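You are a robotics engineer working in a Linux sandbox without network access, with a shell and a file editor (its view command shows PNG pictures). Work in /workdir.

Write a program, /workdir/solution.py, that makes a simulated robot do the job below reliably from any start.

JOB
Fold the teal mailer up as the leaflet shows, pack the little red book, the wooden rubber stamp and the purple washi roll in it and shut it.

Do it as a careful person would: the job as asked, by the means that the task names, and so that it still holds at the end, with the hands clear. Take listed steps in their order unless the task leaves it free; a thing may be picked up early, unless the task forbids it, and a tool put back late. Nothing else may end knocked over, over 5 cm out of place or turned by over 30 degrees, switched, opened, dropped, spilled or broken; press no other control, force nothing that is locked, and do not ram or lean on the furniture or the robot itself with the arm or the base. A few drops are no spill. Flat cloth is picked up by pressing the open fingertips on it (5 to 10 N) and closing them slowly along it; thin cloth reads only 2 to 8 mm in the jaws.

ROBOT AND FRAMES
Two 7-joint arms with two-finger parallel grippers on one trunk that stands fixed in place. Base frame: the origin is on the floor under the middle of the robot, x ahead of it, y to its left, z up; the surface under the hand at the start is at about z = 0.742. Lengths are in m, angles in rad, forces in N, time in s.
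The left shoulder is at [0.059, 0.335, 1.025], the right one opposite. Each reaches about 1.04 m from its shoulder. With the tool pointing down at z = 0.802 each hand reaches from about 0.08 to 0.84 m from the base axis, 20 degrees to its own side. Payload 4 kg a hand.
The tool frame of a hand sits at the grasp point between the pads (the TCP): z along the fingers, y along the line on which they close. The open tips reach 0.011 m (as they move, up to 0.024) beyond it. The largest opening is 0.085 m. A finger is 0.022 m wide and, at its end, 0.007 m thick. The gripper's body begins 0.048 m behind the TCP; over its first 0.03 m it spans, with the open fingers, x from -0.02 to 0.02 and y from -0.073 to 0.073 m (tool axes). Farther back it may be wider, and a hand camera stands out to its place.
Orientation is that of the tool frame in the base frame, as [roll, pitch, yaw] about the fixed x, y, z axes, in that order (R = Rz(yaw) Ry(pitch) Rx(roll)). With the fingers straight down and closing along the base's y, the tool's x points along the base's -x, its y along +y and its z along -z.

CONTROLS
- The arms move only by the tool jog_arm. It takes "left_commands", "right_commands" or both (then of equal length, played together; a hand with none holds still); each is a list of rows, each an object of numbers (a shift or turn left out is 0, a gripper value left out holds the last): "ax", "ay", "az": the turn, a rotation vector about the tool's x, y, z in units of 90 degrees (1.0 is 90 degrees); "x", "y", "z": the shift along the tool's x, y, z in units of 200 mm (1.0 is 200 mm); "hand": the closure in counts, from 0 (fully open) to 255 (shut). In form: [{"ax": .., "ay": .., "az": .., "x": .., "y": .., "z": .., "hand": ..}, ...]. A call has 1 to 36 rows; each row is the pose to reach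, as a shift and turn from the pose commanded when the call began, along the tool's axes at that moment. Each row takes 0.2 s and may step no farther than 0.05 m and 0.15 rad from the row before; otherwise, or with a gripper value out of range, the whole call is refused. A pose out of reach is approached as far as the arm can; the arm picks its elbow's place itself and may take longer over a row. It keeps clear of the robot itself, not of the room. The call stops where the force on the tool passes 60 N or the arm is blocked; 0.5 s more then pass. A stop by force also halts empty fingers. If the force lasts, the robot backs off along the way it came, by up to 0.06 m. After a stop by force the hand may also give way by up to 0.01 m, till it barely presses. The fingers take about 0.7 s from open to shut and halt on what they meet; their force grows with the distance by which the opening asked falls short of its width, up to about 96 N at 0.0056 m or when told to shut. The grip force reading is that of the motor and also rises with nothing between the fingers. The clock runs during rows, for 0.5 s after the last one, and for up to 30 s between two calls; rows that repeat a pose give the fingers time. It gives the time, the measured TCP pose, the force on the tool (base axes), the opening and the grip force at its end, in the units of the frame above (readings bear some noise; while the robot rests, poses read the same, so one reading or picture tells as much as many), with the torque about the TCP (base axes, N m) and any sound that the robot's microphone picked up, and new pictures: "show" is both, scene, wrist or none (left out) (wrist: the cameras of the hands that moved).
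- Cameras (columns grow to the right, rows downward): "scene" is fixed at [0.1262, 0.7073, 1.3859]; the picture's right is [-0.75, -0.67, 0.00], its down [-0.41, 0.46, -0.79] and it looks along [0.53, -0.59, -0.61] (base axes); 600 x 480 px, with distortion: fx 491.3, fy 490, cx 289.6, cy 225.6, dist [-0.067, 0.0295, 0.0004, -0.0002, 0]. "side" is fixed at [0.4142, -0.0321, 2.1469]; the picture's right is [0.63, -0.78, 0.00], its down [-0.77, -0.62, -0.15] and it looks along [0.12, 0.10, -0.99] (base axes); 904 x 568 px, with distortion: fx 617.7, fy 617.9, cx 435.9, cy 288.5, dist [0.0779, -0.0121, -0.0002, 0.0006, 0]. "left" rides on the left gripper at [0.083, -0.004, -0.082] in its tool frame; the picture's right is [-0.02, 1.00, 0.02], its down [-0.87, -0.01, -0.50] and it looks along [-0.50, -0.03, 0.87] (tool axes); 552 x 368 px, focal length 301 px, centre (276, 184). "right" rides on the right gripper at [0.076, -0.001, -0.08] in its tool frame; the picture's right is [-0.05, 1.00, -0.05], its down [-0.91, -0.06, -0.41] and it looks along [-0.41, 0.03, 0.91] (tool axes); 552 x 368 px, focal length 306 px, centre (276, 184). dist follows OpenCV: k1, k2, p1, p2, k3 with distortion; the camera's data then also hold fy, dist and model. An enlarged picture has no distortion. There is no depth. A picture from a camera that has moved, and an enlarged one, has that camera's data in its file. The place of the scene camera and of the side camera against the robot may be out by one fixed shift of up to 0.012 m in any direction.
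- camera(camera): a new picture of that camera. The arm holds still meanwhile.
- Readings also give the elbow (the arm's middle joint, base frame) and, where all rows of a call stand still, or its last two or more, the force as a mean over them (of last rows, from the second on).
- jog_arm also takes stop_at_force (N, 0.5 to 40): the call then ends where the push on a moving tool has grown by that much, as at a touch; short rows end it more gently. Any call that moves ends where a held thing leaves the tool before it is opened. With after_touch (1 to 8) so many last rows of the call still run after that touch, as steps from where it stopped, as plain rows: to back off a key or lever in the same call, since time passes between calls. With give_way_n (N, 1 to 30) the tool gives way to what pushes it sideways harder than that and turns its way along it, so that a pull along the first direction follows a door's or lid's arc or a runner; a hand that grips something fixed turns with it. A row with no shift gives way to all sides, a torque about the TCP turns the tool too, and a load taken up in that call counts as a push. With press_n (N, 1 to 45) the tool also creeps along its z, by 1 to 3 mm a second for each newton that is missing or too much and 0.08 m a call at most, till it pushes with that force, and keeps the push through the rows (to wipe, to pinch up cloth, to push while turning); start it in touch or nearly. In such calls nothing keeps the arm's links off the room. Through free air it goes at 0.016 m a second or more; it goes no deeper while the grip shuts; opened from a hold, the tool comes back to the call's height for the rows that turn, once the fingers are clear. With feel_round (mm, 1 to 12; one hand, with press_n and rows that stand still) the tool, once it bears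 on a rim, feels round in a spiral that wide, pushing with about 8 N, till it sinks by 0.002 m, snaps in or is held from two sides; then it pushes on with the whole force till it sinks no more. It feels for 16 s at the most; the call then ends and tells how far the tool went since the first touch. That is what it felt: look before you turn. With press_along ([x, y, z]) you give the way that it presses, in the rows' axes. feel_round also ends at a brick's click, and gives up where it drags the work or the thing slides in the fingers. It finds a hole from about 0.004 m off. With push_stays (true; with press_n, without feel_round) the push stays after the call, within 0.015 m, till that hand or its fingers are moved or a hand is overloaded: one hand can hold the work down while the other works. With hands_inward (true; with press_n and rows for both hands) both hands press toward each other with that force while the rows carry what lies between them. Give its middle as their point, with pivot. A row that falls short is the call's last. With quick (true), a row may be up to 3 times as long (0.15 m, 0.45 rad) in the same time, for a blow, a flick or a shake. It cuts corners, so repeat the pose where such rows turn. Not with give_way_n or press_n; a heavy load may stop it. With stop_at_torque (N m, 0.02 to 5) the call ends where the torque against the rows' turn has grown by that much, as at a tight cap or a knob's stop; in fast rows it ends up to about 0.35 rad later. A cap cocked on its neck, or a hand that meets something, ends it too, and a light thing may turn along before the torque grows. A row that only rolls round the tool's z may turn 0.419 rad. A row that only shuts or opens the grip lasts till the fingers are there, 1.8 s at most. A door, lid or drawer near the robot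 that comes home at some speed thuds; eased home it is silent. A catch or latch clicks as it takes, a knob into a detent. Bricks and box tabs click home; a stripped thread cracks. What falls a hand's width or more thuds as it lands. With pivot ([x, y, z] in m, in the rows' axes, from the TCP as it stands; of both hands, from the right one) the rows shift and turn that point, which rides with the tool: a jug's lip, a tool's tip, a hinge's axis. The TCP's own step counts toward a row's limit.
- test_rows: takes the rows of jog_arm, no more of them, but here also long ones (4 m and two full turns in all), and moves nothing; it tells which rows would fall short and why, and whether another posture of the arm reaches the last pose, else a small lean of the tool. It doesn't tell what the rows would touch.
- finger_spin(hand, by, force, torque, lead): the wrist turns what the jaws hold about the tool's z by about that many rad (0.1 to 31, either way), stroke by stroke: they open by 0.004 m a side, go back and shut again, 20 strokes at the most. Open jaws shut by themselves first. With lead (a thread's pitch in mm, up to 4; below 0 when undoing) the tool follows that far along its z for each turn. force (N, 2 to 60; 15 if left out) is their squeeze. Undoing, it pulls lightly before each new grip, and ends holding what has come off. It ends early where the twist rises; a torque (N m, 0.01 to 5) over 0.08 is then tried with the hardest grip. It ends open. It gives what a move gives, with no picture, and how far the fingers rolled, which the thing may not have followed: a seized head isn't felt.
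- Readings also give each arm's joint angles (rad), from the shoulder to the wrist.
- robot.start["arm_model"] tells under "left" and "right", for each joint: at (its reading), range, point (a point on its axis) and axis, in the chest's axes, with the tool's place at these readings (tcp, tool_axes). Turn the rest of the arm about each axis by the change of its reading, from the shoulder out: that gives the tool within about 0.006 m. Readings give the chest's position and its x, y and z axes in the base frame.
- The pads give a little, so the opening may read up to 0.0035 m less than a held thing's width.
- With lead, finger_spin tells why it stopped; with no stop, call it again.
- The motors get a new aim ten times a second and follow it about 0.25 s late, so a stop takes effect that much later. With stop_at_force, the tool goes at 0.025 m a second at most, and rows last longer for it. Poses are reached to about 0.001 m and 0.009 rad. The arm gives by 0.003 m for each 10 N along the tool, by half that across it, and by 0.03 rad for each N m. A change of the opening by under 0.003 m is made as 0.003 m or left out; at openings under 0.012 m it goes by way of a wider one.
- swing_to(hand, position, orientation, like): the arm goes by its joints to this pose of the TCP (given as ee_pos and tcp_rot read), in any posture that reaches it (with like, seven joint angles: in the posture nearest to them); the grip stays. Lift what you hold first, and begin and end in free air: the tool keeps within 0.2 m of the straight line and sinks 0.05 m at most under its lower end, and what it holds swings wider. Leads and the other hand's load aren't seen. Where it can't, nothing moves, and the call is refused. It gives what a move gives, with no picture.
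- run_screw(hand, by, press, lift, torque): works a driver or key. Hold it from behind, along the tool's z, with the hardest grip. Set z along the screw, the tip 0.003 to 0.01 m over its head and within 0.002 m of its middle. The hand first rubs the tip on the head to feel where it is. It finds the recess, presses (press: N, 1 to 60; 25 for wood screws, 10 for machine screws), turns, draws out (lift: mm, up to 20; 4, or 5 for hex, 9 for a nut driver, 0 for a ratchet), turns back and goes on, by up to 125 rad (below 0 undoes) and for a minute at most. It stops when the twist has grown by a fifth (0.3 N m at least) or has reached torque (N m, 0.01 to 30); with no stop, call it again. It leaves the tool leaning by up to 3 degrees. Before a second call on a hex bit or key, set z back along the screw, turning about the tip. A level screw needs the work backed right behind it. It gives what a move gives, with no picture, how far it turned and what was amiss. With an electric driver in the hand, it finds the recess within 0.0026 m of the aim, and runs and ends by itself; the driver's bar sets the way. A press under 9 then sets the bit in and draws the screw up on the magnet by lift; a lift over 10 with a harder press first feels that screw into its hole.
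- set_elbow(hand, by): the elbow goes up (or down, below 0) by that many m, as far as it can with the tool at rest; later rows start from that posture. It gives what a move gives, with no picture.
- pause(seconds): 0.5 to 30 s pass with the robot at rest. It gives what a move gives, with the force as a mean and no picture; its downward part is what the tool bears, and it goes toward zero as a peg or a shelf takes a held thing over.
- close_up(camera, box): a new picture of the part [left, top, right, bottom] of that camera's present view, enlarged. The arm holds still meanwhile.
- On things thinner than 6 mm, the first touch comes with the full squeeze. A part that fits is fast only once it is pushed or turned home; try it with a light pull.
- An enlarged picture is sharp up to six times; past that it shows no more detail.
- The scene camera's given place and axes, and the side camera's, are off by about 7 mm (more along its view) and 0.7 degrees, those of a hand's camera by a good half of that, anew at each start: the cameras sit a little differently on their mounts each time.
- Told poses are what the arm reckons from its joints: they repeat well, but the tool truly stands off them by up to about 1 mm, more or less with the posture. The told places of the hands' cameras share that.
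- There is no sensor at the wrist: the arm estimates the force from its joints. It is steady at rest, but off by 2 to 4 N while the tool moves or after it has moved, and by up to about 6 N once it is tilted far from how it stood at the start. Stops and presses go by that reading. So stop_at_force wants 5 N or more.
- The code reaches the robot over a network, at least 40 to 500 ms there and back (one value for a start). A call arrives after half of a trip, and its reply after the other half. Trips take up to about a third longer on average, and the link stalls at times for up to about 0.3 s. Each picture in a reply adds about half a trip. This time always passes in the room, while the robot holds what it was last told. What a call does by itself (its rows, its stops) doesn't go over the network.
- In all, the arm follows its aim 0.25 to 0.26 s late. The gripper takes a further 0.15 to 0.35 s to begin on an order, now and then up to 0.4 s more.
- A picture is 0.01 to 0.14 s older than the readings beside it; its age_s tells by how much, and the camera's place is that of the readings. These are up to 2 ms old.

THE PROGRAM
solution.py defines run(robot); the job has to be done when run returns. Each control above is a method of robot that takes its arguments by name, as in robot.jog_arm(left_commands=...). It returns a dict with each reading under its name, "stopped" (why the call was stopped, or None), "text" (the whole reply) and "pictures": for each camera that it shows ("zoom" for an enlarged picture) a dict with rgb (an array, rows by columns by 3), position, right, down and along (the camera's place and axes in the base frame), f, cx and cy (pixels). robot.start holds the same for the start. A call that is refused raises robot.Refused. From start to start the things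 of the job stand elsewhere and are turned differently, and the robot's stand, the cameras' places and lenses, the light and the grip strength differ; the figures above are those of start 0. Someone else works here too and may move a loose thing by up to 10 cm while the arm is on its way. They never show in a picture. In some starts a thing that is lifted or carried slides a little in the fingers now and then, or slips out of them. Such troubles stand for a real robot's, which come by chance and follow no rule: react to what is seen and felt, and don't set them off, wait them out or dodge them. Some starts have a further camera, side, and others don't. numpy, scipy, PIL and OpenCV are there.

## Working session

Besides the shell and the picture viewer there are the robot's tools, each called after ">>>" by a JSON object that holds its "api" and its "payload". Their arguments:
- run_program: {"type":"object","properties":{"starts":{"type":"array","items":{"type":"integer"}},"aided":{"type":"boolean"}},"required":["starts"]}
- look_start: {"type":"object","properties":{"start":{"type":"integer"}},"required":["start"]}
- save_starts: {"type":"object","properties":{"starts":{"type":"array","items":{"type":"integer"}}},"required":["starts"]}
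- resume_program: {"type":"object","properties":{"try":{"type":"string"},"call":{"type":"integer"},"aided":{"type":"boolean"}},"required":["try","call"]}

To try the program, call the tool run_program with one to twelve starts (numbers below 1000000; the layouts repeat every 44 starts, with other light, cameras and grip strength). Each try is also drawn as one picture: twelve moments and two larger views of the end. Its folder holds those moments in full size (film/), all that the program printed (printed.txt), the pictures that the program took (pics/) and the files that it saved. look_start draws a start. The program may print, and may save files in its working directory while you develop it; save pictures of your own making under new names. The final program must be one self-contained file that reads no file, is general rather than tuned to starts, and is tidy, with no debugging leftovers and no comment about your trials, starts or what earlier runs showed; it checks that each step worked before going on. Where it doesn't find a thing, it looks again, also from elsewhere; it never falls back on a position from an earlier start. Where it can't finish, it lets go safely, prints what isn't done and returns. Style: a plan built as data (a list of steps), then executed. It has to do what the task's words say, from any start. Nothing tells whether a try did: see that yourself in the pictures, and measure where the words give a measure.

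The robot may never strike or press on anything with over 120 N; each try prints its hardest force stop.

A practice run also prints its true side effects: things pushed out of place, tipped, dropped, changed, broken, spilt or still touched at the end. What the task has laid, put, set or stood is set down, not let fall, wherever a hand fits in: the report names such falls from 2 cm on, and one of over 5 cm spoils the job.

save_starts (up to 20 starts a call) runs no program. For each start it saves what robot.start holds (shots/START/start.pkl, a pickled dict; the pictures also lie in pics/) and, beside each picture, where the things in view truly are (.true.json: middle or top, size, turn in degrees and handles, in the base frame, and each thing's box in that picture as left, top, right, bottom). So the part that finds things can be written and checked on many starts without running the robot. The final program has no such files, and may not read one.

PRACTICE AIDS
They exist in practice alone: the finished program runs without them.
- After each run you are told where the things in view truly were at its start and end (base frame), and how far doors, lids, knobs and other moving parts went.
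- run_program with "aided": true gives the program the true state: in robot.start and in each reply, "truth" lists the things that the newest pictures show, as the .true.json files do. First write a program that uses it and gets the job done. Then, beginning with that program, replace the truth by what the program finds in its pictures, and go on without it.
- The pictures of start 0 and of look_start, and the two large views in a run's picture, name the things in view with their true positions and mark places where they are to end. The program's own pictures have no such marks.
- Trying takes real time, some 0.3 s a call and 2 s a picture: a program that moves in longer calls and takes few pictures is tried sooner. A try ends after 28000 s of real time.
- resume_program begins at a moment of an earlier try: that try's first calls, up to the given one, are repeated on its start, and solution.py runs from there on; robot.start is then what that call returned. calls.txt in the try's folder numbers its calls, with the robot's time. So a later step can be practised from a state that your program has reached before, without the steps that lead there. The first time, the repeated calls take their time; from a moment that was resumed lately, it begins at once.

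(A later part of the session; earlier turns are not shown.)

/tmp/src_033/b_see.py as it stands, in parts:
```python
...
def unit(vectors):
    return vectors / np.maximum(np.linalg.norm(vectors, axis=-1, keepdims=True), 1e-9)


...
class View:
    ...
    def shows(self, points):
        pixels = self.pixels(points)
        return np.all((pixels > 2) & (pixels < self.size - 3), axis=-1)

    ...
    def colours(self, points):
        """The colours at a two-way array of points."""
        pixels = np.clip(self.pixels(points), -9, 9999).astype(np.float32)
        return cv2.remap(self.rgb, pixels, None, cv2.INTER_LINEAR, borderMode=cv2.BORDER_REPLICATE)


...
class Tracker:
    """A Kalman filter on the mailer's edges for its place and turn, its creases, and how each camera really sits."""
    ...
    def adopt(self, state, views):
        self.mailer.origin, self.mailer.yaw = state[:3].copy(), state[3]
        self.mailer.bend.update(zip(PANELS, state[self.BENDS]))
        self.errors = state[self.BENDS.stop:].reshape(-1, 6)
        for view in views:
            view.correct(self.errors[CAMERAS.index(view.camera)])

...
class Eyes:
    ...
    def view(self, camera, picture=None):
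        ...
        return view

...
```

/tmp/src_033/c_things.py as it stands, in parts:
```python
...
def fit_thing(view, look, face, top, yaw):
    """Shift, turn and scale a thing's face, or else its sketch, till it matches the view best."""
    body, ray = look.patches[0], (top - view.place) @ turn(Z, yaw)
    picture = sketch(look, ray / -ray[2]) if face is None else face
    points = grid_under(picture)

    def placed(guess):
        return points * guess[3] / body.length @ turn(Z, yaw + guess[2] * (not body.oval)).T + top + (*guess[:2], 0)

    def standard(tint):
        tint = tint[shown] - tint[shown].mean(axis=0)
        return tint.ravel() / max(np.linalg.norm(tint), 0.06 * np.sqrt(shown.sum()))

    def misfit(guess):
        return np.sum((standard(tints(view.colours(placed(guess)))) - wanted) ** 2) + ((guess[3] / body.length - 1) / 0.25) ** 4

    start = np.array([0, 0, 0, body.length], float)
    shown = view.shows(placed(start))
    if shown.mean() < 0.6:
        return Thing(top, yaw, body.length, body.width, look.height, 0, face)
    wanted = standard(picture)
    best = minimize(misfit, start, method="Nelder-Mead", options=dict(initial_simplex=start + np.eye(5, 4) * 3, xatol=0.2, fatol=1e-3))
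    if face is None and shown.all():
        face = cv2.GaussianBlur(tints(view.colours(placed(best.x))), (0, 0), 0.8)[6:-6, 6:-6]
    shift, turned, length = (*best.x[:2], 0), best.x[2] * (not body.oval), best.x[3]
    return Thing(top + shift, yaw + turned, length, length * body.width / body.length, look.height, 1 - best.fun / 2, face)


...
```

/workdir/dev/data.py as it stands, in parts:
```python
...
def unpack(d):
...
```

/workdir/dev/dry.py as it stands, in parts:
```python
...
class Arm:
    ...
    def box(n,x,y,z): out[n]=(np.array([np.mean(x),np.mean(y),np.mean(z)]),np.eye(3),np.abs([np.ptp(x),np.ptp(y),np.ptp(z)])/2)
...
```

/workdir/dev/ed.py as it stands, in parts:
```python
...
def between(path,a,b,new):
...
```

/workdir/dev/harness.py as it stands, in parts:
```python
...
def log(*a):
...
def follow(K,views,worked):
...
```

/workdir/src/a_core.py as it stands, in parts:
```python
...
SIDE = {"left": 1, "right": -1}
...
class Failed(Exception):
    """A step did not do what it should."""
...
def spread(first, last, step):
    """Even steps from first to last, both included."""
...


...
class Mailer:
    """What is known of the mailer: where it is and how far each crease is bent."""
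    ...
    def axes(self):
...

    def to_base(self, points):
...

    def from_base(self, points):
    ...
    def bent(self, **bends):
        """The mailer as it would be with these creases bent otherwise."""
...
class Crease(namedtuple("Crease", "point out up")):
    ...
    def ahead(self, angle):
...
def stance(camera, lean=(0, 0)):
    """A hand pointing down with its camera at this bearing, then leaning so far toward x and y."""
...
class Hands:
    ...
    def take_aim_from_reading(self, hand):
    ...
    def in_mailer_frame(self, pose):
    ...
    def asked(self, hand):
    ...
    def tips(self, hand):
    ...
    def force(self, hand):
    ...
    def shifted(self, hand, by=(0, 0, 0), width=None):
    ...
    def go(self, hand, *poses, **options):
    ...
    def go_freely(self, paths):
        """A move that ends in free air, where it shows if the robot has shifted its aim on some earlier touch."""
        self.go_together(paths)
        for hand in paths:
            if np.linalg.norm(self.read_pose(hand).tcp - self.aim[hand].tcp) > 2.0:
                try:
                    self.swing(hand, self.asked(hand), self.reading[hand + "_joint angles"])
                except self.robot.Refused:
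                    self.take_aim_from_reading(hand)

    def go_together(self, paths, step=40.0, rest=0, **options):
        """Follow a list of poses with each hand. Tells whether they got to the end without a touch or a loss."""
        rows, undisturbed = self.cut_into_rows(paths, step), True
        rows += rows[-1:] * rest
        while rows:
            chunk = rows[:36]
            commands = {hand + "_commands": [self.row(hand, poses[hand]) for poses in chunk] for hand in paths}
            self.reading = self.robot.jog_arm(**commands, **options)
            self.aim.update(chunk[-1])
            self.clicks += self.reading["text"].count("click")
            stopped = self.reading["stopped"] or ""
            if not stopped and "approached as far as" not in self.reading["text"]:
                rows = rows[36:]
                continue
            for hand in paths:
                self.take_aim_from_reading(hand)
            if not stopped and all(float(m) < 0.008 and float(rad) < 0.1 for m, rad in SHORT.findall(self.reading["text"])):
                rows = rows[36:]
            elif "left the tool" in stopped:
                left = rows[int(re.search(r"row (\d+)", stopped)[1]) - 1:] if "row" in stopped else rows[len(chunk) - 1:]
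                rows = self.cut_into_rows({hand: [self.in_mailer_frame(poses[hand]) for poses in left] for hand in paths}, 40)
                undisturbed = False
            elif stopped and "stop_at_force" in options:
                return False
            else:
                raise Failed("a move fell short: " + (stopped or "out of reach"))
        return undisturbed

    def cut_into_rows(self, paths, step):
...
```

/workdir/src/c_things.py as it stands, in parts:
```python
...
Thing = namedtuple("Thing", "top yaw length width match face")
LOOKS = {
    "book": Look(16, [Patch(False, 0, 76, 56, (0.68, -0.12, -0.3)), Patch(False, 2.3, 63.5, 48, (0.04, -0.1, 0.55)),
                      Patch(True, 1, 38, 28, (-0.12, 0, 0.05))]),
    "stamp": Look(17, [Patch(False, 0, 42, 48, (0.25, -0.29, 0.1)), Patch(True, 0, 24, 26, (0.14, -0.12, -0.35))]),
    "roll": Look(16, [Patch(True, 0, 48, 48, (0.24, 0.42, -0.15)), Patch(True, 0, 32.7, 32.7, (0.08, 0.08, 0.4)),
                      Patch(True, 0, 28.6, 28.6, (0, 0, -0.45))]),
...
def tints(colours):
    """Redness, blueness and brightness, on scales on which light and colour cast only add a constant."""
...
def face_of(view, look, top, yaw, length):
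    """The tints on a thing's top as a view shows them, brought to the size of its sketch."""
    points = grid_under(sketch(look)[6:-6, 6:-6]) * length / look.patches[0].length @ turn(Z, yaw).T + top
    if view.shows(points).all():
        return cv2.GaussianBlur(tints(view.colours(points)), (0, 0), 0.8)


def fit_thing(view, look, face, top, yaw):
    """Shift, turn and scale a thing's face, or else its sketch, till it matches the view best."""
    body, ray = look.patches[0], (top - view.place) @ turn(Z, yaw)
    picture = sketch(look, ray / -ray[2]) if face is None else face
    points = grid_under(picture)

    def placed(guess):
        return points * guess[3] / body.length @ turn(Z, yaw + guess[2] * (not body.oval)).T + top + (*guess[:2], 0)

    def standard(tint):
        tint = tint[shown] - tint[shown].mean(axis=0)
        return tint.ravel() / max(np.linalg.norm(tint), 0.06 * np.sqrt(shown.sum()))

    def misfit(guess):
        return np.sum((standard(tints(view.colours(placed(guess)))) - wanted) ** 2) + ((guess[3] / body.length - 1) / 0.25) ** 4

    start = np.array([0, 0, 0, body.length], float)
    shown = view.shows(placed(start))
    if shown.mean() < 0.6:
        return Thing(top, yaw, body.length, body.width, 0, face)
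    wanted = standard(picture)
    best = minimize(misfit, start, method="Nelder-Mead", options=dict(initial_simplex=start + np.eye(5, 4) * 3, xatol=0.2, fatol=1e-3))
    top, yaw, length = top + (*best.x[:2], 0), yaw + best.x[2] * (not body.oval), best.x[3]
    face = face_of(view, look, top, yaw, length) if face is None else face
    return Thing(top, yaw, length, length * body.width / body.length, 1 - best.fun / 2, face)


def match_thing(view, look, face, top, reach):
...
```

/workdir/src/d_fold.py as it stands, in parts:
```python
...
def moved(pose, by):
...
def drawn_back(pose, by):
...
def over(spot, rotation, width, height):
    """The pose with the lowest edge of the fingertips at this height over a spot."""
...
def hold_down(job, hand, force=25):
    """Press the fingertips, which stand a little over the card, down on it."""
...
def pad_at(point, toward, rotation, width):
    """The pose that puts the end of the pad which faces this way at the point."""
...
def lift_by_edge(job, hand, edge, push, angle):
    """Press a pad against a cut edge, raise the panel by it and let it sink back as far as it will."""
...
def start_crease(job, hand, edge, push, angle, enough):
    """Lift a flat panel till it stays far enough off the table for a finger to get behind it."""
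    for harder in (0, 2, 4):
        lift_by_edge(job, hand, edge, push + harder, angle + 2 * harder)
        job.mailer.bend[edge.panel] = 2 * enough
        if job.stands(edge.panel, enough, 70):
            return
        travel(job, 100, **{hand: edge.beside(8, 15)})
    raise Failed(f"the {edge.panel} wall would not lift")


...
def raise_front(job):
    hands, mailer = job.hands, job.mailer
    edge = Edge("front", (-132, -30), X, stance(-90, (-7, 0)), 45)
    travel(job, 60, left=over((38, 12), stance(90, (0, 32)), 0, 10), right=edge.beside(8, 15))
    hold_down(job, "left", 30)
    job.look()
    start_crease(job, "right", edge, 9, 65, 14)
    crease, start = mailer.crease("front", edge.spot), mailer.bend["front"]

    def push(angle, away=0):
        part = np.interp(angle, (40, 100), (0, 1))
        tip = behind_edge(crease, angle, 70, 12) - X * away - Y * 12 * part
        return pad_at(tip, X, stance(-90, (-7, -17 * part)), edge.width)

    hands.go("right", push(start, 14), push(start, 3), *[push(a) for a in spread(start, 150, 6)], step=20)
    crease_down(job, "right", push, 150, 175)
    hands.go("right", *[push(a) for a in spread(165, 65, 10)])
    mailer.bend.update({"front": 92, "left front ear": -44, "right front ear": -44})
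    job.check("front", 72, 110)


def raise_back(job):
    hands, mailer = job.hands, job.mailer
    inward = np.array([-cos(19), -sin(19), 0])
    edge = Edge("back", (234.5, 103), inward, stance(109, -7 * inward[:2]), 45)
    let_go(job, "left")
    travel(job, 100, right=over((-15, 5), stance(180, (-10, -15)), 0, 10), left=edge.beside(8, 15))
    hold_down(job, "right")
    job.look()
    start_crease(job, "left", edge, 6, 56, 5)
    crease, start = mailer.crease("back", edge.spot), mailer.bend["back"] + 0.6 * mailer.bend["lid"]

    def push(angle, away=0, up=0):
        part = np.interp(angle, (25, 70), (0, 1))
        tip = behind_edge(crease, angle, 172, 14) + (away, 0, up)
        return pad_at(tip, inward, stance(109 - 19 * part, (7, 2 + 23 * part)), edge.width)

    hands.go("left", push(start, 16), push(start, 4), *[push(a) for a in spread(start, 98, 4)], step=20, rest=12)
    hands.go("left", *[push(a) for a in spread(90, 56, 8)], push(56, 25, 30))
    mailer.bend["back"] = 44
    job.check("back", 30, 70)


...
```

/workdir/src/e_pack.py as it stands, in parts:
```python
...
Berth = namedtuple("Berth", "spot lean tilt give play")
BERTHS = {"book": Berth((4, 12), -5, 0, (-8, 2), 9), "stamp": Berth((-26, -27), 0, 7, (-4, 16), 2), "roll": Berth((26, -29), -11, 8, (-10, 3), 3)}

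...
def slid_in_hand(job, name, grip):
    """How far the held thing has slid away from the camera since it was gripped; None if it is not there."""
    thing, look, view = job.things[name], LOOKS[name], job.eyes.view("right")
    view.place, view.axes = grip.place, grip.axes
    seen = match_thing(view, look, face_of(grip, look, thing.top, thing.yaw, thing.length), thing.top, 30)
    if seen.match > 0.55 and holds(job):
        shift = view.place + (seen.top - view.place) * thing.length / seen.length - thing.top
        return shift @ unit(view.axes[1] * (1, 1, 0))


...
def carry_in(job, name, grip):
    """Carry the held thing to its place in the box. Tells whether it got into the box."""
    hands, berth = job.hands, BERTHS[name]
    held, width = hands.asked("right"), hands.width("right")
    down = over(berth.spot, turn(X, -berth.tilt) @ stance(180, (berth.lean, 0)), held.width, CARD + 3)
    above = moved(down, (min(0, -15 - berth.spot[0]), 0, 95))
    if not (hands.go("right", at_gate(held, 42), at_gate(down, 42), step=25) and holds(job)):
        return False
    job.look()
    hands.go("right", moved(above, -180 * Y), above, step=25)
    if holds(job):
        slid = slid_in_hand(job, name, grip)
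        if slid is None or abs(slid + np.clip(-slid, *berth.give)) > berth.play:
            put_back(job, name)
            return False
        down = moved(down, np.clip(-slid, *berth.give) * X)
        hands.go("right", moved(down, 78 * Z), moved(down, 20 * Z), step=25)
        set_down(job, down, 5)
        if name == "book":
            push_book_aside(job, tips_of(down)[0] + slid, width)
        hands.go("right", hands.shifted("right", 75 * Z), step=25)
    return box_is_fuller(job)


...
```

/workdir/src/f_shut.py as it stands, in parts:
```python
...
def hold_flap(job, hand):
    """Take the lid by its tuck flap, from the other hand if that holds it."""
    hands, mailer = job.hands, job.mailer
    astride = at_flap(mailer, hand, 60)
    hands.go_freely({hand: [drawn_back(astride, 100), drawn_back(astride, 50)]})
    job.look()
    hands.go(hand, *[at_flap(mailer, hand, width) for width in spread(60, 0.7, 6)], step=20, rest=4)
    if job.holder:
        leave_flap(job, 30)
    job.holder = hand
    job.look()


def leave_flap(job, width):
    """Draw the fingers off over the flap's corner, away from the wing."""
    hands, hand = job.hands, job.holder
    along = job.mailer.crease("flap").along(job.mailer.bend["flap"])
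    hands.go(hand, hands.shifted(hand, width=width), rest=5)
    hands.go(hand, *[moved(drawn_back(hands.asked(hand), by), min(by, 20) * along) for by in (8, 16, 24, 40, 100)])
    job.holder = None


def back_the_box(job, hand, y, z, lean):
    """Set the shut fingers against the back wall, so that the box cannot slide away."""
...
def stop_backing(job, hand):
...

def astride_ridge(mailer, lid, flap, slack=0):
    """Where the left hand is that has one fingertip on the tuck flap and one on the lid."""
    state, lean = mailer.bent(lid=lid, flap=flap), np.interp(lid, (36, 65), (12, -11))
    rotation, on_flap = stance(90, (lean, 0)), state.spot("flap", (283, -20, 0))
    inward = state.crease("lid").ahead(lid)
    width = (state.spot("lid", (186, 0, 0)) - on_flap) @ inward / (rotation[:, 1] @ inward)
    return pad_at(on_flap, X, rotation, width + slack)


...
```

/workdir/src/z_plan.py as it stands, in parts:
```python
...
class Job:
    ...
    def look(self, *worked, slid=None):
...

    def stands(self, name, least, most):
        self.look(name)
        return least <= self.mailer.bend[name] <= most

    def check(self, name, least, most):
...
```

```bash
cd /workdir && python3 - <<'E'
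import sys; sys.path.insert(0,'dev'); from ed import *
sub('src/d_fold.py','''    for harder in (0, 2, 4):
        lift_by_edge(job, hand, edge, push + harder, angle + 2 * harder)
''','''    for harder in (1, 1.3, 0.7, 1.6):
        lift_by_edge(job, hand, edge, push * harder, angle + 4 * (harder != 1))
''','''    hold_down(job, "left", 30)
''','''    hold_down(job, "left", 40)
''','start_crease(job, "right", edge, 9, 65, 14)','start_crease(job, "right", edge, 17, 65, 14)',
'''    hold_down(job, "right")
    job.look()
    start_crease(job, "left", edge, 6, 56, 5)''','''    hold_down(job, "right", 40)
    job.look()
    start_crease(job, "left", edge, 12, 56, 5)''')
E
SIDE=1 dev/b2 7; dev/s 32 12 6 6 | cut -c1-130 | head -32
```

```text
# 032_start12
== 6 raise the back wall
59 99s let_go L(27.9 11.2 23.9) e(-0.3 0.0 0.2) F(1 -1 -1) w0.0
60 108s go_freely L(221.0 97.9 100.0) e(0.0 -0.4 -0.1) F(-1 -2 -2) w45.6 R(-15.8 5.2 99.5) e(-0.6 0.1 -0.4) F(-1 0 2) w0.0
61 110s go_freely L(221.1 98.3 18.0) e(0.2 0.0 0.2) F(1 -1 0) w45.6 R(-15.8 5.3 14.0) e(-0.8 0.3 0.3) F(-1 0 1) w0.0
62 111s hold_down R(-14.5 6.1 4.9) e(0.5 1.0 8.2) F(-3 -3 11) w0.0
63 112s press R(-13.7 6.8 4.7) e(1.1 1.6 14.9) F(-6 -5 20) w0.0
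64 113s press R(-13.7 6.7 4.6) e(1.2 1.5 17.1) F(-7 -6 23) w0.0
67 LOOK(0 0 0) 0.98
68 115s lift_by_edge L(217.7 97.0 4.1) e(1.3 0.3 2.1) F(2 2 4) w45.6 rF(-7 -6 23)
69 116s lift_by_edge L(213.0 95.3 3.9) e(1.7 0.3 1.9) F(4 2 2) w45.6 rF(-7 -6 23)
70 117s lift_by_edge L(212.5 95.0 3.9) e(4.1 1.1 1.8) F(9 2 1) w46.0 g4 rF(-7 -6 23)
71 124s lift_by_edge L(211.9 103.5 99.0) e(-0.5 -0.1 -0.3) F(0 -1 -1) w45.6 rF(-7 -5 23)
74 LOOK(0 0 -0) 0.98
75 126s go_freely L(220.4 97.6 17.7) e(-0.5 -0.7 -0.1) F(4 1 -1) w45.6 rF(-7 -5 23)
76 128s lift_by_edge L(217.6 96.7 4.0) e(1.3 -0.0 2.0) F(4 0 3) w45.6 rF(-7 -5 23)
77 129s lift_by_edge L(212.9 95.4 4.1) e(3.1 0.9 2.0) F(5 2 2) w46.0 g2 rF(-7 -5 23)
78 130s lift_by_edge L(211.9 95.4 4.2) e(6.8 2.7 2.1) F(13 3 0) w46.4 g6 rF(-7 -5 23)
79 136s lift_by_edge L(201.6 102.2 109.7) e(-0.7 -0.2 0.0) F(3 -1 0) w45.6 rF(-7 -5 23)
82 LOOK(0 0 0) 0.97
83 139s go_freely L(220.9 98.1 18.7) e(-0.0 -0.2 0.8) F(1 0 1) w45.6 rF(-7 -5 23)
84 140s lift_by_edge L(217.4 97.0 4.1) e(1.1 0.3 2.1) F(4 1 3) w45.6 rF(-6 -5 23)
85 142s lift_by_edge L(212.2 95.0 4.0) e(2.4 0.6 1.9) F(6 -1 2) w46.0 g2 rF(-7 -5 23)
86 143s lift_by_edge L(208.7 94.7 4.6) e(5.4 2.5 2.4) F(10 3 1) w46.4 g4 rF(-5 -3 20)
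87 145s lift_by_edge L(206.1 93.7 4.2) e(5.8 2.6 2.3) F(11 0 -2) w45.1 g5 rF(-4 -3 21)
88 145s lift_by_edge L(203.2 92.9 3.6) e(5.6 2.8 1.7) F(10 3 1) w45.1 g4 rF(-4 -3 21)
89 146s lift_by_edge L(201.0 92.8 4.1) e(6.1 3.5 2.1) F(12 4 -1) w45.6 g5 rF(-4 -2 21)
90 147s lift_by_edge L(198.7 92.1 3.9) e(5.7 3.5 2.0) F(10 4 -1) w45.1 g4 rF(-3 -2 20)
91 148s lift_by_edge L(195.7 90.2 3.9) e(5.3 2.4 1.9) F(10 4 1) w45.1 g4 rF(-3 -2 20)
92 149s lift_by_edge L(193.7 89.7 4.1) e(6.1 2.9 2.2) F(10 4 1) w45.1 g5 rF(-3 -2 20)
93 155s lift_by_edge L(176.8 96.6 120.7) e(-0.4 0.0 -0.6) F(3 0 -3) w44.3 rF(-3 -2 20)
   LOST
```

```bash
cd /workdir && dev/at 33:2:341 33:2:348 33:2:357 33:2:373 3 520
```

```text
383_zoom.png 384_left.png 385_right.png 391_zoom.png 392_left.png 393_right.png 400_zoom.png 401_left.png 402_right.png 417_zoom.png 418_left.png 419_right.png
```

View /tmp/a.png

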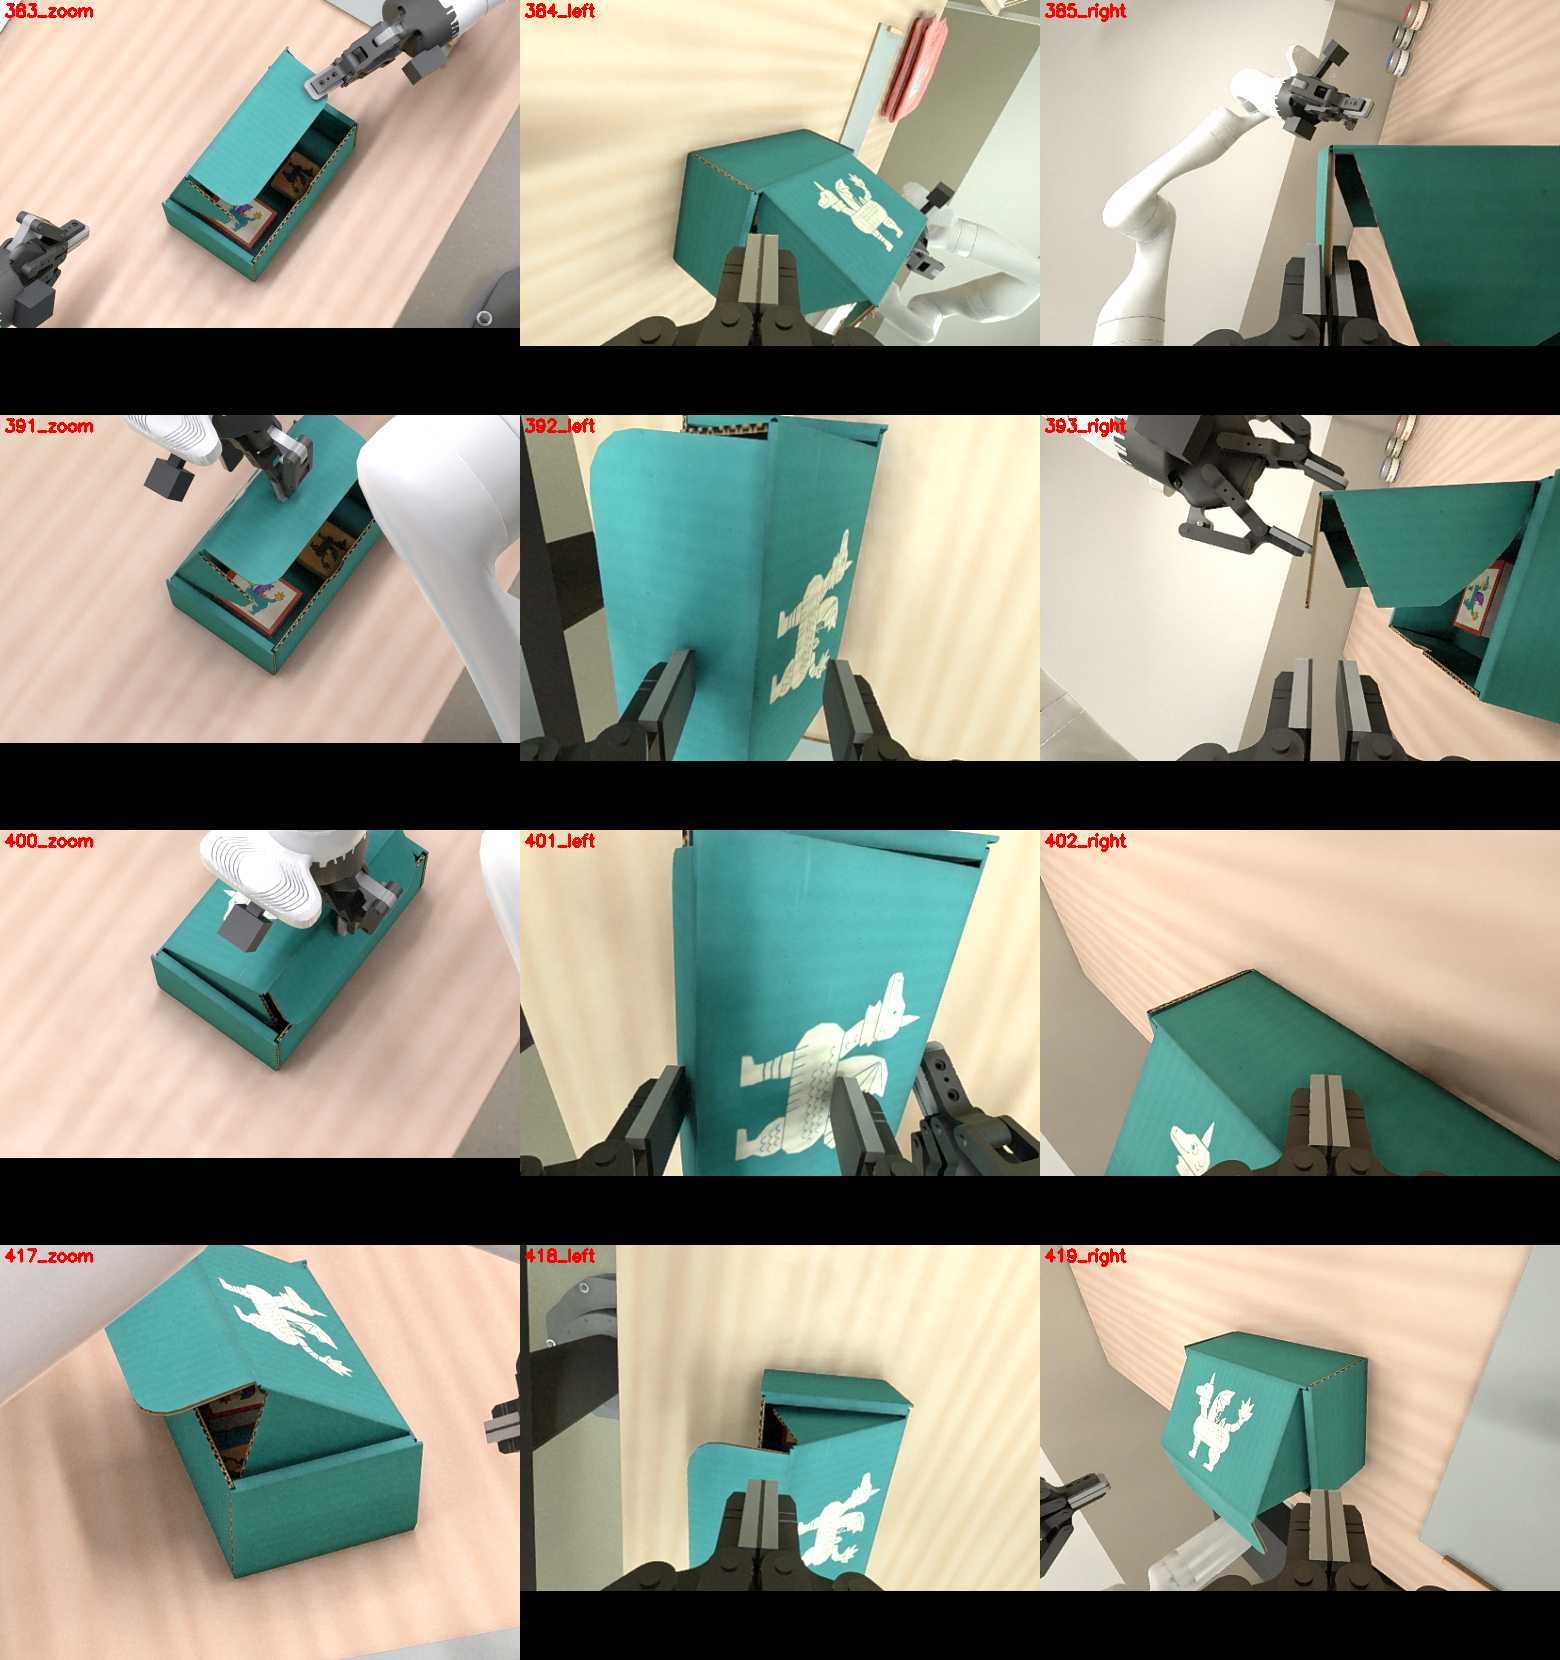

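```bash
cd /workdir && cat > dev/t6.py <<'E'
# replay looks of steps a..b with other worked creases: t6.py 'glob' a b name,name
import sys; sys.path.insert(0,'dev'); from data import *
a,b=int(sys.argv[2]),int(sys.argv[3]); worked=[w for w in sys.argv[4].split(',') if w]
def load(f):
    L=pickle.load(open(f,'rb')); m=S.Mailer(); K=S.Tracker(m); V=[unpack(v) for v in L['views']]; K.adopt(L['state'],V); K.covariance=L['cov'].copy()
    t=S.Mailer(); t.__dict__.update(L['truth'] or m.__dict__); return L,m,K,V,t
for d in sorted(glob.glob('runs/'+sys.argv[1])):
    cur=0; o=[]
    for l in open(d+'/log.txt'):
        if l.startswith('== '): cur=int(l.split()[1])
        elif 'LOOK' in l and a<=cur<=b:
            c=int(l.split()[0]); L,m,K,V,t=load(f'{d}/look_{c:03d}.pkl'); sh=K.follow(V,worked or L['worked'])
            e=np.r_[t.from_base(m.origin)[:2],m.yaw-t.yaw]
            o.append(' '.join(f"{m.bend[n]:.0f}[{t.bend[n]:.0f}]" for n in worked or L['worked'])+(f' E{np.abs(e).max():.0f}' if np.abs(e).max()>2 else '')+f' {sh:.2f}')
    print(d[5:],' | '.join(o),flush=True)
E
for s in 1 3 4 6 7 9; do echo $s $(dev/s 33 $s 29 29 | grep -o "LOOK([^)]*)"); done; (OMP_NUM_THREADS=1 python3 dev/t6.py '033_start[1-3]' 29 30 lid,flap > /tmp/o1 &  OMP_NUM_THREADS=1 python3 dev/t6.py '033_start[4-9]' 29 30 lid,flap; wait; cat /tmp/o1); grep -h "SEAT\|COVERED\|NONE" runs/033*/log.txt | paste -sd' ' | sed 's/  */ /g; s/scale //g; s/ True//g; s/COVERED/C/g' | fold -w 3000; grep -h "press_lid_home L(-[34].* \(7\|8\).\..)" runs/033*/log.txt | grep w0.0
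```

```text
1 LOOK(1 -1 0) LOOK(0 0 0) LOOK(2 0 0) LOOK(0 1 0)
3 LOOK(0 -2 0) LOOK(0 -0 0) LOOK(1 -1 0) LOOK(2 -1 0)
4 LOOK(1 0 0) LOOK(1 1 0) LOOK(3 1 0) LOOK(0 0 0)
6 LOOK(1 -1 0) LOOK(0 0 0) LOOK(1 -1 0) LOOK(0 0 0)
7 LOOK(2 0 0) LOOK(0 0 0) LOOK(3 1 0) LOOK(1 0 0)
9 LOOK(0 1 0) LOOK(1 0 0) LOOK(2 1 0) LOOK(1 0 0)
033_start4 15[15] 84[85] 0.88 | 14[15] 84[85] 0.95 | 51[51] 106[104] 0.87 | 63[65] 98[111] 0.88 | 88[89] 94[91] 0.84 | 91[92] 86[90] 0.91 | 91[92] 86[90] 0.92
033_start6 16[16] 81[83] 0.87 | 14[16] 82[82] 0.86 | 50[53] 105[108] 0.86 | 66[65] 107[110] 0.86 | 81[83] 87[96] 0.80 | 83[84] 84[95] 0.80
033_start7 17[16] 83[84] 0.92 | 16[16] 83[84] 0.97 | 52[51] 106[106] 0.97 | 66[64] 108[109] 0.94 | 86[88] 87[92] 0.90 | 91[92] 85[90] 0.95 | 91[92] 84[90] 0.95
033_start9 18[16] 83[84] 0.93 | 16[16] 83[84] 0.95 | 54[51] 110[110] 0.97 | 66[65] 108[107] 0.96 | 83[84] 87[95] 0.93 | 91[92] 84[90] 0.94 | 92[92] 84[90] 0.94
033_start1 15[16] 84[84] 0.93 | 15[16] 84[84] 0.92 | 53[53] 103[106] 0.98 | 67[66] 90[110] 0.96 | 87[88] 88[91] 0.95 | 90[92] 86[90] 0.95 | 90[92] 86[90] 0.94
033_start2 15[17] 79[81] E13 0.63 | 17[17] 80[80] 0.97 | 60[58] 91[100] E2 0.94 | 73[70] 92[94] 0.94 | 83[83] 58[58] 0.82 | 57[55] 42[44] 0.94 | 93[55] 84[44] 0.76
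033_start3 16[15] 84[85] 0.89 | 16[15] 84[85] 0.82 | 52[51] 103[108] 0.83 | 67[65] 104[108] 0.83 | 85[84] 81[95] 0.76 | 90[92] 83[90] 0.82 | 90[92] 83[90] 0.82
 SEAT 0.93 1.004 -0.3 (-0.1 0.0 6.7) C 4079 SEAT 0.87 0.983 1.5 (-0.4 1.1 7.2) C 5601 SEAT 0.85 0.999 0.0 (-3.0 0.7 5.5) C 7365 SEAT 0.65 1.004 1.5 (-0.7 -0.2 5.2) C 3810 SEAT 0.76 0.979 1.6 (0.9 1.0 6.9) C 5261 SEAT 0.83 0.997 0.2 (-2.5 -0.1 4.7) C 7283 SEAT 0.96 1.004 -0.2 (0.7 -0.3 4.5) C 4788 SEAT 0.84 0.984 0.5 (0.2 0.6 6.8) C 6378 SEAT 0.86 0.999 0.0 (-2.4 0.4 4.1) C 8598 0 FIND roll NONE (74 -450 13 0) SEAT 0.60 1.000 1.4 (0.2 0.6 5.0) C 4692 SEAT 0.76 0.988 0.2 (-0.7 1.5 7.3) C 6077 SEAT 0.83 1.002 -0.3 (-2.8 1.5 4.4) C 8107 SEAT 0.78 0.995 0.7 (-1.2 -0.8 -0.8) C 4385 SEAT 0.74 0.969 2.5 (-1.9 0.8 7.1) C 5650 SEAT 0.82 1.003 -0.6 (-5.1 -0.3 3.7) C 7891 0 FIND roll NONE (-165 -417 17 0) 2 FIND roll NONE (-165 -417 17 0) SEAT 0.95 1.001 -0.0 (-2.0 0.2 7.2) C 3990 SEAT 0.80 0.974 2.0 (-0.4 1.1 7.9) C 5625 SEAT 0.84 0.996 0.3 (-0.8 0.6 4.3) C 7451 0 FIND roll NONE (-264 -375 12 0) SEAT 0.92 1.001 -0.1 (-1.9 0.2 5.9) C 4741 SEAT 0.82 0.956 3.4 (-0.5 1.3 7.1) C 6208 SEAT 0.84 0.995 0.4 (-0.8 0.8 3.1) C 8034
362 605s press_lid_home L(-39.7 -0.6 71.3) e(0.2 -0.7 6.3) F(-1 3 13) w0.0
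369 731s press_lid_home L(-39.4 -0.4 78.0) e(0.5 -0.4 13.0) F(-6 2 25) w0.0
369 757s press_lid_home L(-39.6 -0.1 71.4) e(0.3 0.0 6.4) F(-5 4 18) w0.0
365 678s press_lid_home L(-40.1 -0.8 71.8) e(-0.2 -0.7 6.8) F(-3 1 15) w0.0
364 751s press_lid_home L(-34.1 -0.3 84.6) e(5.5 -0.2 19.6) F(-2 4 38) w0.0
384 815s press_lid_home L(-39.2 -0.5 71.6) e(0.7 -0.5 6.6) F(-3 0 16) w0.0
378 840s press_lid_home L(-39.5 -0.1 71.7) e(0.4 -0.1 6.7) F(-2 1 18) w0.0
```

```bash
cd /workdir && python3 - <<'E'
import sys; sys.path.insert(0,'dev'); from ed import *
sub('src/c_things.py','''    if view.shows(points).all():
        return cv2.GaussianBlur(tints(view.colours(points)), (0, 0), 0.8)
''','''    return cv2.GaussianBlur(tints(view.colours(points)), (0, 0), 0.8)
''','''    face = face_of(view, look, top, yaw, length) if face is None else face
''','''    if face is None and shown.all():
        face = face_of(view, look, top, yaw, length)
''')
sub('src/e_pack.py','''        shift = view.place + (seen.top - view.place) * thing.length / seen.length - thing.top
        return shift @ unit(view.axes[1] * (1, 1, 0))
''','''        return (seen.top - thing.top) @ unit(view.axes[1] * (1, 1, 0))
''','''    job.look()
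    hands.go("right", moved(above, -180 * Y), above, step=25)
''','''    hands.go("right", moved(above, -180 * Y), above, step=25)
    job.look()
''','''{"book": Berth((4, 12), -5, 0, (-8, 2), 9), "stamp": Berth((-26, -27), 0, 7, (-4, 16), 2), "roll": Berth((26, -29), -11, 8, (-10, 3), 3)}''',
'''{"book": Berth((5, 12), -5, 0, (-8, 2), 6), "stamp": Berth((-21, -27), 0, 7, (-8, 12), 2), "roll": Berth((29, -29), -11, 8, (-12, 1), 3)}''')
sub('src/z_plan.py','''    def stands(self, name, least, most):
        self.look(name)
        return least <= self.mailer.bend[name] <= most
''','''    def stands(self, name, least, most):
        self.look(name, *["flap"] * (name == "lid"))
        return least <= self.mailer.bend[name] <= most
''')
E
cat > /tmp/t.py <<'E'
import sys; sys.path.insert(0,'dev'); from data import *
for f in sorted(glob.glob('runs/033*/seat_*.pkl')):
    L=pickle.load(open(f,'rb')); g=unpack(L['grip']); v=unpack(L['view']); t=S.Thing(*L['thing']); k=f[:-4].split('_')[-1]; look=S.LOOKS[k]
    s=S.match_thing(v,look,S.face_of(g,look,t.top,t.yaw,t.length),t.top,30); print(k[0],f'{s.match:.2f} {(s.top-t.top)@S.unit(v.axes[1]*(1,1,0)):.1f}',end=' | ')
E
OMP_NUM_THREADS=1 python3 /tmp/t.py; echo; dev/s 33 6 21 21 | grep -A1 "take\|set_down"; grep -h -B1 "stopped" runs/033*/log.txt | grep -v "stopped\|^--" | cut -c1-90
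```

```text
b 0.93 0.0 | s 0.86 0.0 | r 0.85 -0.0 | b 0.95 -0.0 | s 0.75 -0.1 | r 0.82 -0.2 | b 0.96 0.1 | s 0.83 -0.4 | r 0.85 -0.0 | b 0.89 -0.2 | s 0.75 -0.7 | r 0.82 -0.2 | b 0.96 -0.1 | s 0.73 -0.0 | r 0.82 -0.3 | b 0.95 -0.0 | s 0.79 -0.1 | r 0.84 -0.2 | b 0.92 0.0 | s 0.81 -0.3 | r 0.84 -0.1 | 
216 454s take R(155.3 -423.4 32.7) e(0.1 -0.1 -0.4) F(-1 -1 -2) w66.5
217 456s take R(157.4 -423.4 14.7) e(2.1 -0.1 3.5) F(-1 -2 5) w66.9
218 459s take R(159.5 -423.0 14.9) e(3.9 0.0 6.4) F(0 -3 8) w55.5 g16
220 461s take R(155.4 -422.6 40.7) e(0.2 0.5 0.2) F(-1 -1 -2) w55.5 g16
221 469s carry_in R(-29.9 -264.5 43.0) e(0.1 0.5 -0.2) F(-1 -1 -1) w55.5 g16
--
229 484s set_down R(3.2 12.5 12.3) e(-0.0 0.6 8.0) F(-1 -1 -1) w55.5 g16 J(0.7 1.3 -0.7 0.8 0.8 1.3 1.9)
   ! stopped in row 8 (right hand): the force on the tool changed by as much as was asked
230 487s set_down R(3.2 12.5 13.6) e(0.1 0.0 0.1) F(0 -1 -1) w60.8
231 490s push_book_aside L(0.2 104.5 25.0) e(0.1 -0.5 -0.0) F(1 1 0) w0.0
87 193s let_go R(1.4 -167.9 20.0) e(-0.2 -0.2 -0.7) F(0 1 -1) w60.9 J(0.7 1.0 0.2 1.3 -0.8
85 189s let_go R(-1.2 -172.8 22.3) e(-0.9 -0.5 -0.5) F(-0 -2 -2) w70.1 J(0.6 0.9 0.1 1.5 -
164 368s roll_side R(-19.4 -96.1 22.4) e(0.6 0.2 1.5) F(2 -1 0) w12.5 g12 J(1.1 1.1 0.4 1.
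81 178s let_go R(-0.2 -172.0 23.0) e(-0.1 0.4 -0.2) F(-1 -3 -2) w69.9 J(0.4 1.0 -0.1 1.4 -
229 484s set_down R(3.2 12.5 12.3) e(-0.0 0.6 8.0) F(-1 -1 -1) w55.5 g16 J(0.7 1.3 -0.7 0.
101 223s let_go R(1.4 -169.2 20.1) e(-0.7 0.2 -0.5) F(-3 -1 0) w70.4 J(0.3 1.0 -0.3 1.4 -0
84 202s let_go R(-0.6 -174.6 25.4) e(0.3 0.1 -0.6) F(-0 -1 -2) w80.0 J(0.5 0.9 -0.1 1.4 -0
200 470s roll_side L(-14.1 96.5 19.7) e(-2.9 -3.3 13.1) F(0 -1 -2) w13.6 J(0.3 0.6 0.2 2.3
272 618s set_down R(-28.8 -26.9 14.0) e(0.6 0.0 7.0) F(-0 -1 1) w48.1 g21 J(0.7 1.2 -0.7 0
```

```bash
cd /workdir && dev/s 33 9 22 22 | grep "take\|set_down\|LOOK"; dev/s 33 9 18 18 | cut -c1-150; grep -c "roll_side" runs/033*/log.txt | paste -sd' '; grep -h "ERR" runs/033*/log.txt | grep LOOK | grep -o "ERR([^)]*)" | awk -F'[( )]' '{m=0; for(i=2;i<=4;i++){v=$i<0?-$i:$i; if(v>m)m=v}; if(m>2.2) printf "%s ",$0}'
```

```text
260 594s take R(-58.5 -345.4 31.8) e(-0.2 -0.1 -0.2) F(2 0 1) w58.4
261 596s take R(-57.7 -345.3 9.8) e(0.6 -0.1 -0.2) F(1 2 2) w58.4
262 599s take R(-57.6 -345.3 8.0) e(0.7 -0.1 -0.0) F(1 2 2) w48.1 g17
264 601s take R(-57.8 -345.5 40.0) e(0.5 -0.2 -0.0) F(0 1 1) w48.1 g17
268 LOOK(0 2 0) 0.94 book(2 41 11 0)
272 618s set_down R(-28.8 -26.9 14.0) e(0.6 0.0 7.0) F(0 -1 1) w48.1 g21 J(0.7 1.2 -0.7 0.8 0.7 1.4 1.9)
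273 621s set_down R(-28.7 -27.0 15.4) e(0.1 -0.2 0.5) F(0 -1 2) w52.9
# 033_start9
== 18 roll the left inner wall in
194 458s roll_side L(-20.5 77.7 30.7) e(-0.4 -0.5 1.3) F(0 2 3) w48.8
195 463s roll_side L(-20.2 95.5 24.1) e(-0.3 -0.8 3.1) F(-1 0 7) w14.7 g17
198 LOOK(-1 0 0) 0.98 lfe=90 lbe=90 lo=90 lt=73[69] li=107
199 468s roll_side L(-20.8 96.5 21.2) e(-0.9 -0.2 0.2) F(-1 2 2) w14.7 g3 rF(1 1 8)
200 470s roll_side L(-14.1 96.5 19.7) e(-2.9 -3.3 13.1) F(0 -1 -2) w13.6 J(0.3 0.6 0.2 2.3 -0.3 0.0 0.1)
   ! stopped in row 4 (left hand): the held thing left the tool
201 473s roll_side L(-9.3 97.1 13.6) e(0.7 -2.0 6.6) F(-2 -3 16) w14.0
202 474s press L(-9.3 97.1 13.3) e(0.7 -2.0 9.5) F(-4 -2 23) w13.6
203 476s roll_side L(-9.3 97.1 13.3) e(0.7 -2.0 9.5) F(-4 -2 23) w13.6
204 479s roll_side L(-10.6 99.7 19.9) e(-0.2 0.4 -0.2) F(0 -1 0) w34.7
205 484s roll_side L(-19.7 98.2 20.4) e(0.3 1.6 -0.6) F(1 3 -2) w12.4 g9
208 LOOK(1 1 0) 0.97
209 489s roll_side L(-19.5 97.1 20.7) e(0.6 0.1 -0.3) F(1 1 -1) w13.6 g2
210 492s roll_side L(-9.7 97.8 12.6) e(0.2 -1.4 5.6) F(-4 -2 13) w13.1
   ! heard: click, click
211 493s press L(-9.5 97.7 11.3) e(0.4 -1.4 12.3) F(-5 -2 28) w13.1
212 495s roll_side L(-9.6 97.8 11.2) e(0.4 -1.4 12.2) F(-5 -1 28) w13.1
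213 498s roll_side L(-10.6 99.4 20.3) e(-0.1 0.3 0.1) F(0 0 -1) w35.2
214 501s roll_side L(-39.4 240.5 120.9) e(0.6 0.5 0.9) F(-2 0 -1) w0.0
217 LOOK(0 0 0) 0.93 ERR(-1.3 0.5 -0.4) lt=90 li=90
runs/033_start1/log.txt:14 runs/033_start12/log.txt:0 runs/033_start2/log.txt:14 runs/033_start3/log.txt:15 runs/033_start4/log.txt:14 runs/033_start6/log.txt:14 runs/033_start7/log.txt:14 runs/033_start9/log.txt:20
ERR(-0.1 12.5 0.3) 
```

```bash
cd /workdir && python3 - <<'E'
import sys; sys.path.insert(0,'dev'); from ed import *
sub('src/a_core.py','''            for hand in paths:
                self.take_aim_from_reading(hand)
            if not stopped and all(''','''            aims = dict(self.aim)
            for hand in SIDE:
                if hand in paths or stopped and np.linalg.norm(self.force(hand)) < 10:
                    self.take_aim_from_reading(hand)
            if not stopped and all(''','''                rows = self.cut_into_rows({hand: [self.in_mailer_frame(poses[hand]) for poses in left] for hand in paths}, 40)
                undisturbed = False
''','''                paths = {hand: [self.in_mailer_frame(poses.get(hand, aims[hand])) for poses in left] for hand in SIDE}
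                rows, undisturbed = self.cut_into_rows(paths, 40), False
''')
sub('src/f_shut.py','''        leave_flap(job, 30)
''','''        leave_flap(job, 30, 0)
''','''def leave_flap(job, width):
    """Draw the fingers off over the flap's corner, away from the wing."""
    hands, hand = job.hands, job.holder
    along = job.mailer.crease("flap").along(job.mailer.bend["flap"])
    hands.go(hand, hands.shifted(hand, width=width), rest=5)
    hands.go(hand, *[moved(drawn_back(hands.asked(hand), by), min(by, 20) * along) for by in (8, 16, 24, 40, 100)])
''','''def leave_flap(job, width, spring):
    """Give the flap room to spring back, and draw the fingers off over its corner, away from the wing."""
    hands, hand, crease, angle = job.hands, job.holder, job.mailer.crease("flap"), job.mailer.bend["flap"]
    free = hands.shifted(hand, -spring * crease.ahead(angle), width)
    hands.go(hand, hands.shifted(hand, width=width), rest=5)
    hands.go(hand, *[moved(drawn_back(free, by), min(by, 20) * crease.along(angle)) for by in (0, 0, 8, 16, 24, 40, 100)])
''')
between('src/f_shut.py','def astride_ridge',None,'''def astride_ridge(mailer, spot, lid, flap, slack=0):
    """Where the left hand is that has one fingertip on a spot of the tuck flap and one on the lid."""
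    state, lean = mailer.bent(lid=lid, flap=flap), np.interp(lid, (36, 65), (12, -11))
    rotation, on_flap = stance(90, (lean, 0)), state.spot("flap", (*spot, 0))
    inward = state.crease("lid").ahead(lid)
    width = (state.spot("lid", (186, 0, 0)) - on_flap) @ inward / (rotation[:, 1] @ inward)
    return pad_at(on_flap, X, rotation, width + slack)


def tuck_flap_in(job):
    """The left hand lowers the lid and squeezes the flap in behind the front wall; the right backs the box."""
    hands, mailer = job.hands, job.mailer
    astride = astride_ridge(mailer, (283, -20), mailer.bend["lid"], mailer.bend["flap"], 8)
    touched = mailer.to_base(mailer.spot("flap", (283, -20, 0)))
    hands.go_freely({"left": [moved(astride, (0, 190, 50)), moved(astride, 50 * Z), moved(astride, 15 * Z)]})
    hands.go("left", astride, step=5)
    before = mailer.from_base(touched)
    leave_flap(job, 18, 4)
    job.look()
    back_the_box(job, "right", -30, 50, (17, -40))
    x, y, _ = mailer.from_base(touched)
    spot, first = (283 + before[0] - x, y), (mailer.bend["lid"], mailer.bend["flap"])
    stages = [(lid, np.interp(lid, (first[0], 42), (first[1], 113)), np.interp(lid, (16, 40), (8, 0))) for lid in spread(first[0], 65, 1.5)]
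    hands.go("left", *[astride_ridge(mailer, spot, *stage) for stage in stages if stage[0] < 53])
    if np.linalg.norm(hands.force("left")) > 22:
        raise Failed("the lid is caught on the way down")
    mailer.bend.update(lid=52, flap=107)
    job.look()
    hands.go("left", *[astride_ridge(mailer, spot, *stage) for stage in stages if stage[0] >= 53])
    mailer.bend.update(lid=65, flap=108)
    job.check("lid", 55, 75)


def press_lid_home(job):
    hands, mailer, y = job.hands, job.mailer, job.hands.tips("left")[1]

    def on_lid(lid, width=78):
        rotation = stance(90, (np.interp(lid, (65, 85), (-11, 0)), 0))
        return pad_at(mailer.bent(lid=lid).spot("lid", (186, y, 0)), -X, rotation, width)

    hands.go("left", *[on_lid(66, width) for width in spread(hands.asked("left").width, 78, 4)], rest=2)
    hands.go("left", *map(on_lid, spread(66, 90, 2)))
    stop_backing(job, "right")
    mailer.bend.update(lid=86, flap=94)
    job.look()
    above = over((-40, 0), stance(90), 0, 100)
    hands.go("left", hands.shifted("left", 30 * Z), above, rest=4)
    hands.go("left", moved(above, -35 * Z), step=5, rest=14)
    home = hands.tips("left")[2] < 76
    mailer.bend.update(lid=90, flap=90)
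    hands.go("left", above, moved(above, (0, 100, 100)), step=15)
    if not home:
        raise Failed("the lid does not go all the way down")
    job.check("lid", 85, 97)
''')
sub('src/f_shut.py','''    touched = mailer.to_base(mailer.spot("flap", (283, -20, 0)))
''','','''    before = mailer.from_base(touched)
''','','''    x, y, _ = mailer.from_base(touched)
    spot, first = (283 + before[0] - x, y), (mailer.bend["lid"], mailer.bend["flap"])
''','''    drift = hands.asked("left").tcp - astride.tcp
    spot, first = (283 - drift[0], drift[1] - 20), (mailer.bend["lid"], mailer.bend["flap"])
''')
E
SIDE=1 dev/b2;  OMP_NUM_THREADS=1 python3 dev/dry.py 470 240 20 29 30 2>&1 | cut -c1-260; dev/s 33 4 29 29 | cut -c1-120
```

```text
29 tuck the flap in
  t=564.3 l n= 3 HANDS (29, 'pad-1/pad-1') flap:0(pad-1@2)
  t=566.4 r n= 6 right wing:1(backing1@0)
  t=574.5 r n= 3 back:0(pad-1@2) lid:3(inner1@2)
  t=580.6 l n=26 HANDS (17, 'link1/link-1') flap:-6(inner1@17) lid:-6(knuckle1@16)
  t=583.3 l n= 9 lid:-4(pad1@5) flap:-4(pad-1@5)
30 press the lid home
  t=585.8 l n= 8 lid:0(pad1@0) flap:-3(pad-1@0)
  t=589.3 l n=13 lid:-4(pad1@4)
  t=599.0 l n=21 lid:-4(pad-1@3) flap:0(backing-1@4)
  t=602.5 l n=13 lid:-1(pad-1@0)
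time 602.5000000000002
# 033_start4
== 29 tuck the flap in
338 635s go_freely L(17.9 -19.9 188.1) e(-0.4 0.2 0.5) F(-2 1 0) w50.3
339 637s tuck_flap_in L(18.0 -20.1 173.0) e(-0.3 -0.0 0.4) F(-2 0 1) w50.3
340 639s leave_flap R(-15.6 -58.7 173.5) e(0.9 0.3 0.5) F(-3 -2 1) w10.1
341 641s leave_flap R(-66.2 -153.9 160.4) e(-0.1 0.1 -0.3) F(-1 -1 0) w10.1
344 LOOK(1 0 0) 0.89 ERR(-1.2 -0.9 0.7) flap=84
345 647s go_freely R(92.9 -30.0 50.9) e(0.9 -0.0 0.9) F(-2 0 -0) w0.0
348 LOOK(1 1 0) 0.94
349 650s back_the_box R(73.0 -29.6 50.6) e(0.9 0.4 0.7) F(-1 -1 -1) w0.0
350 656s tuck_flap_in L(-16.0 -20.2 112.7) e(-1.0 -0.1 3.3) F(-4 2 9) w58.5 g5
353 LOOK(3 1 0) 0.85 lid=50 flap=109[104] book(0 46 10 0) stamp(-32 -28 11 -90)
354 660s tuck_flap_in L(-20.6 -20.5 93.0) e(-1.5 -0.4 2.7) F(-2 -1 7) w63.2 g5
357 LOOK(0 0 0) 0.87 lid=63 flap=108[111]
```

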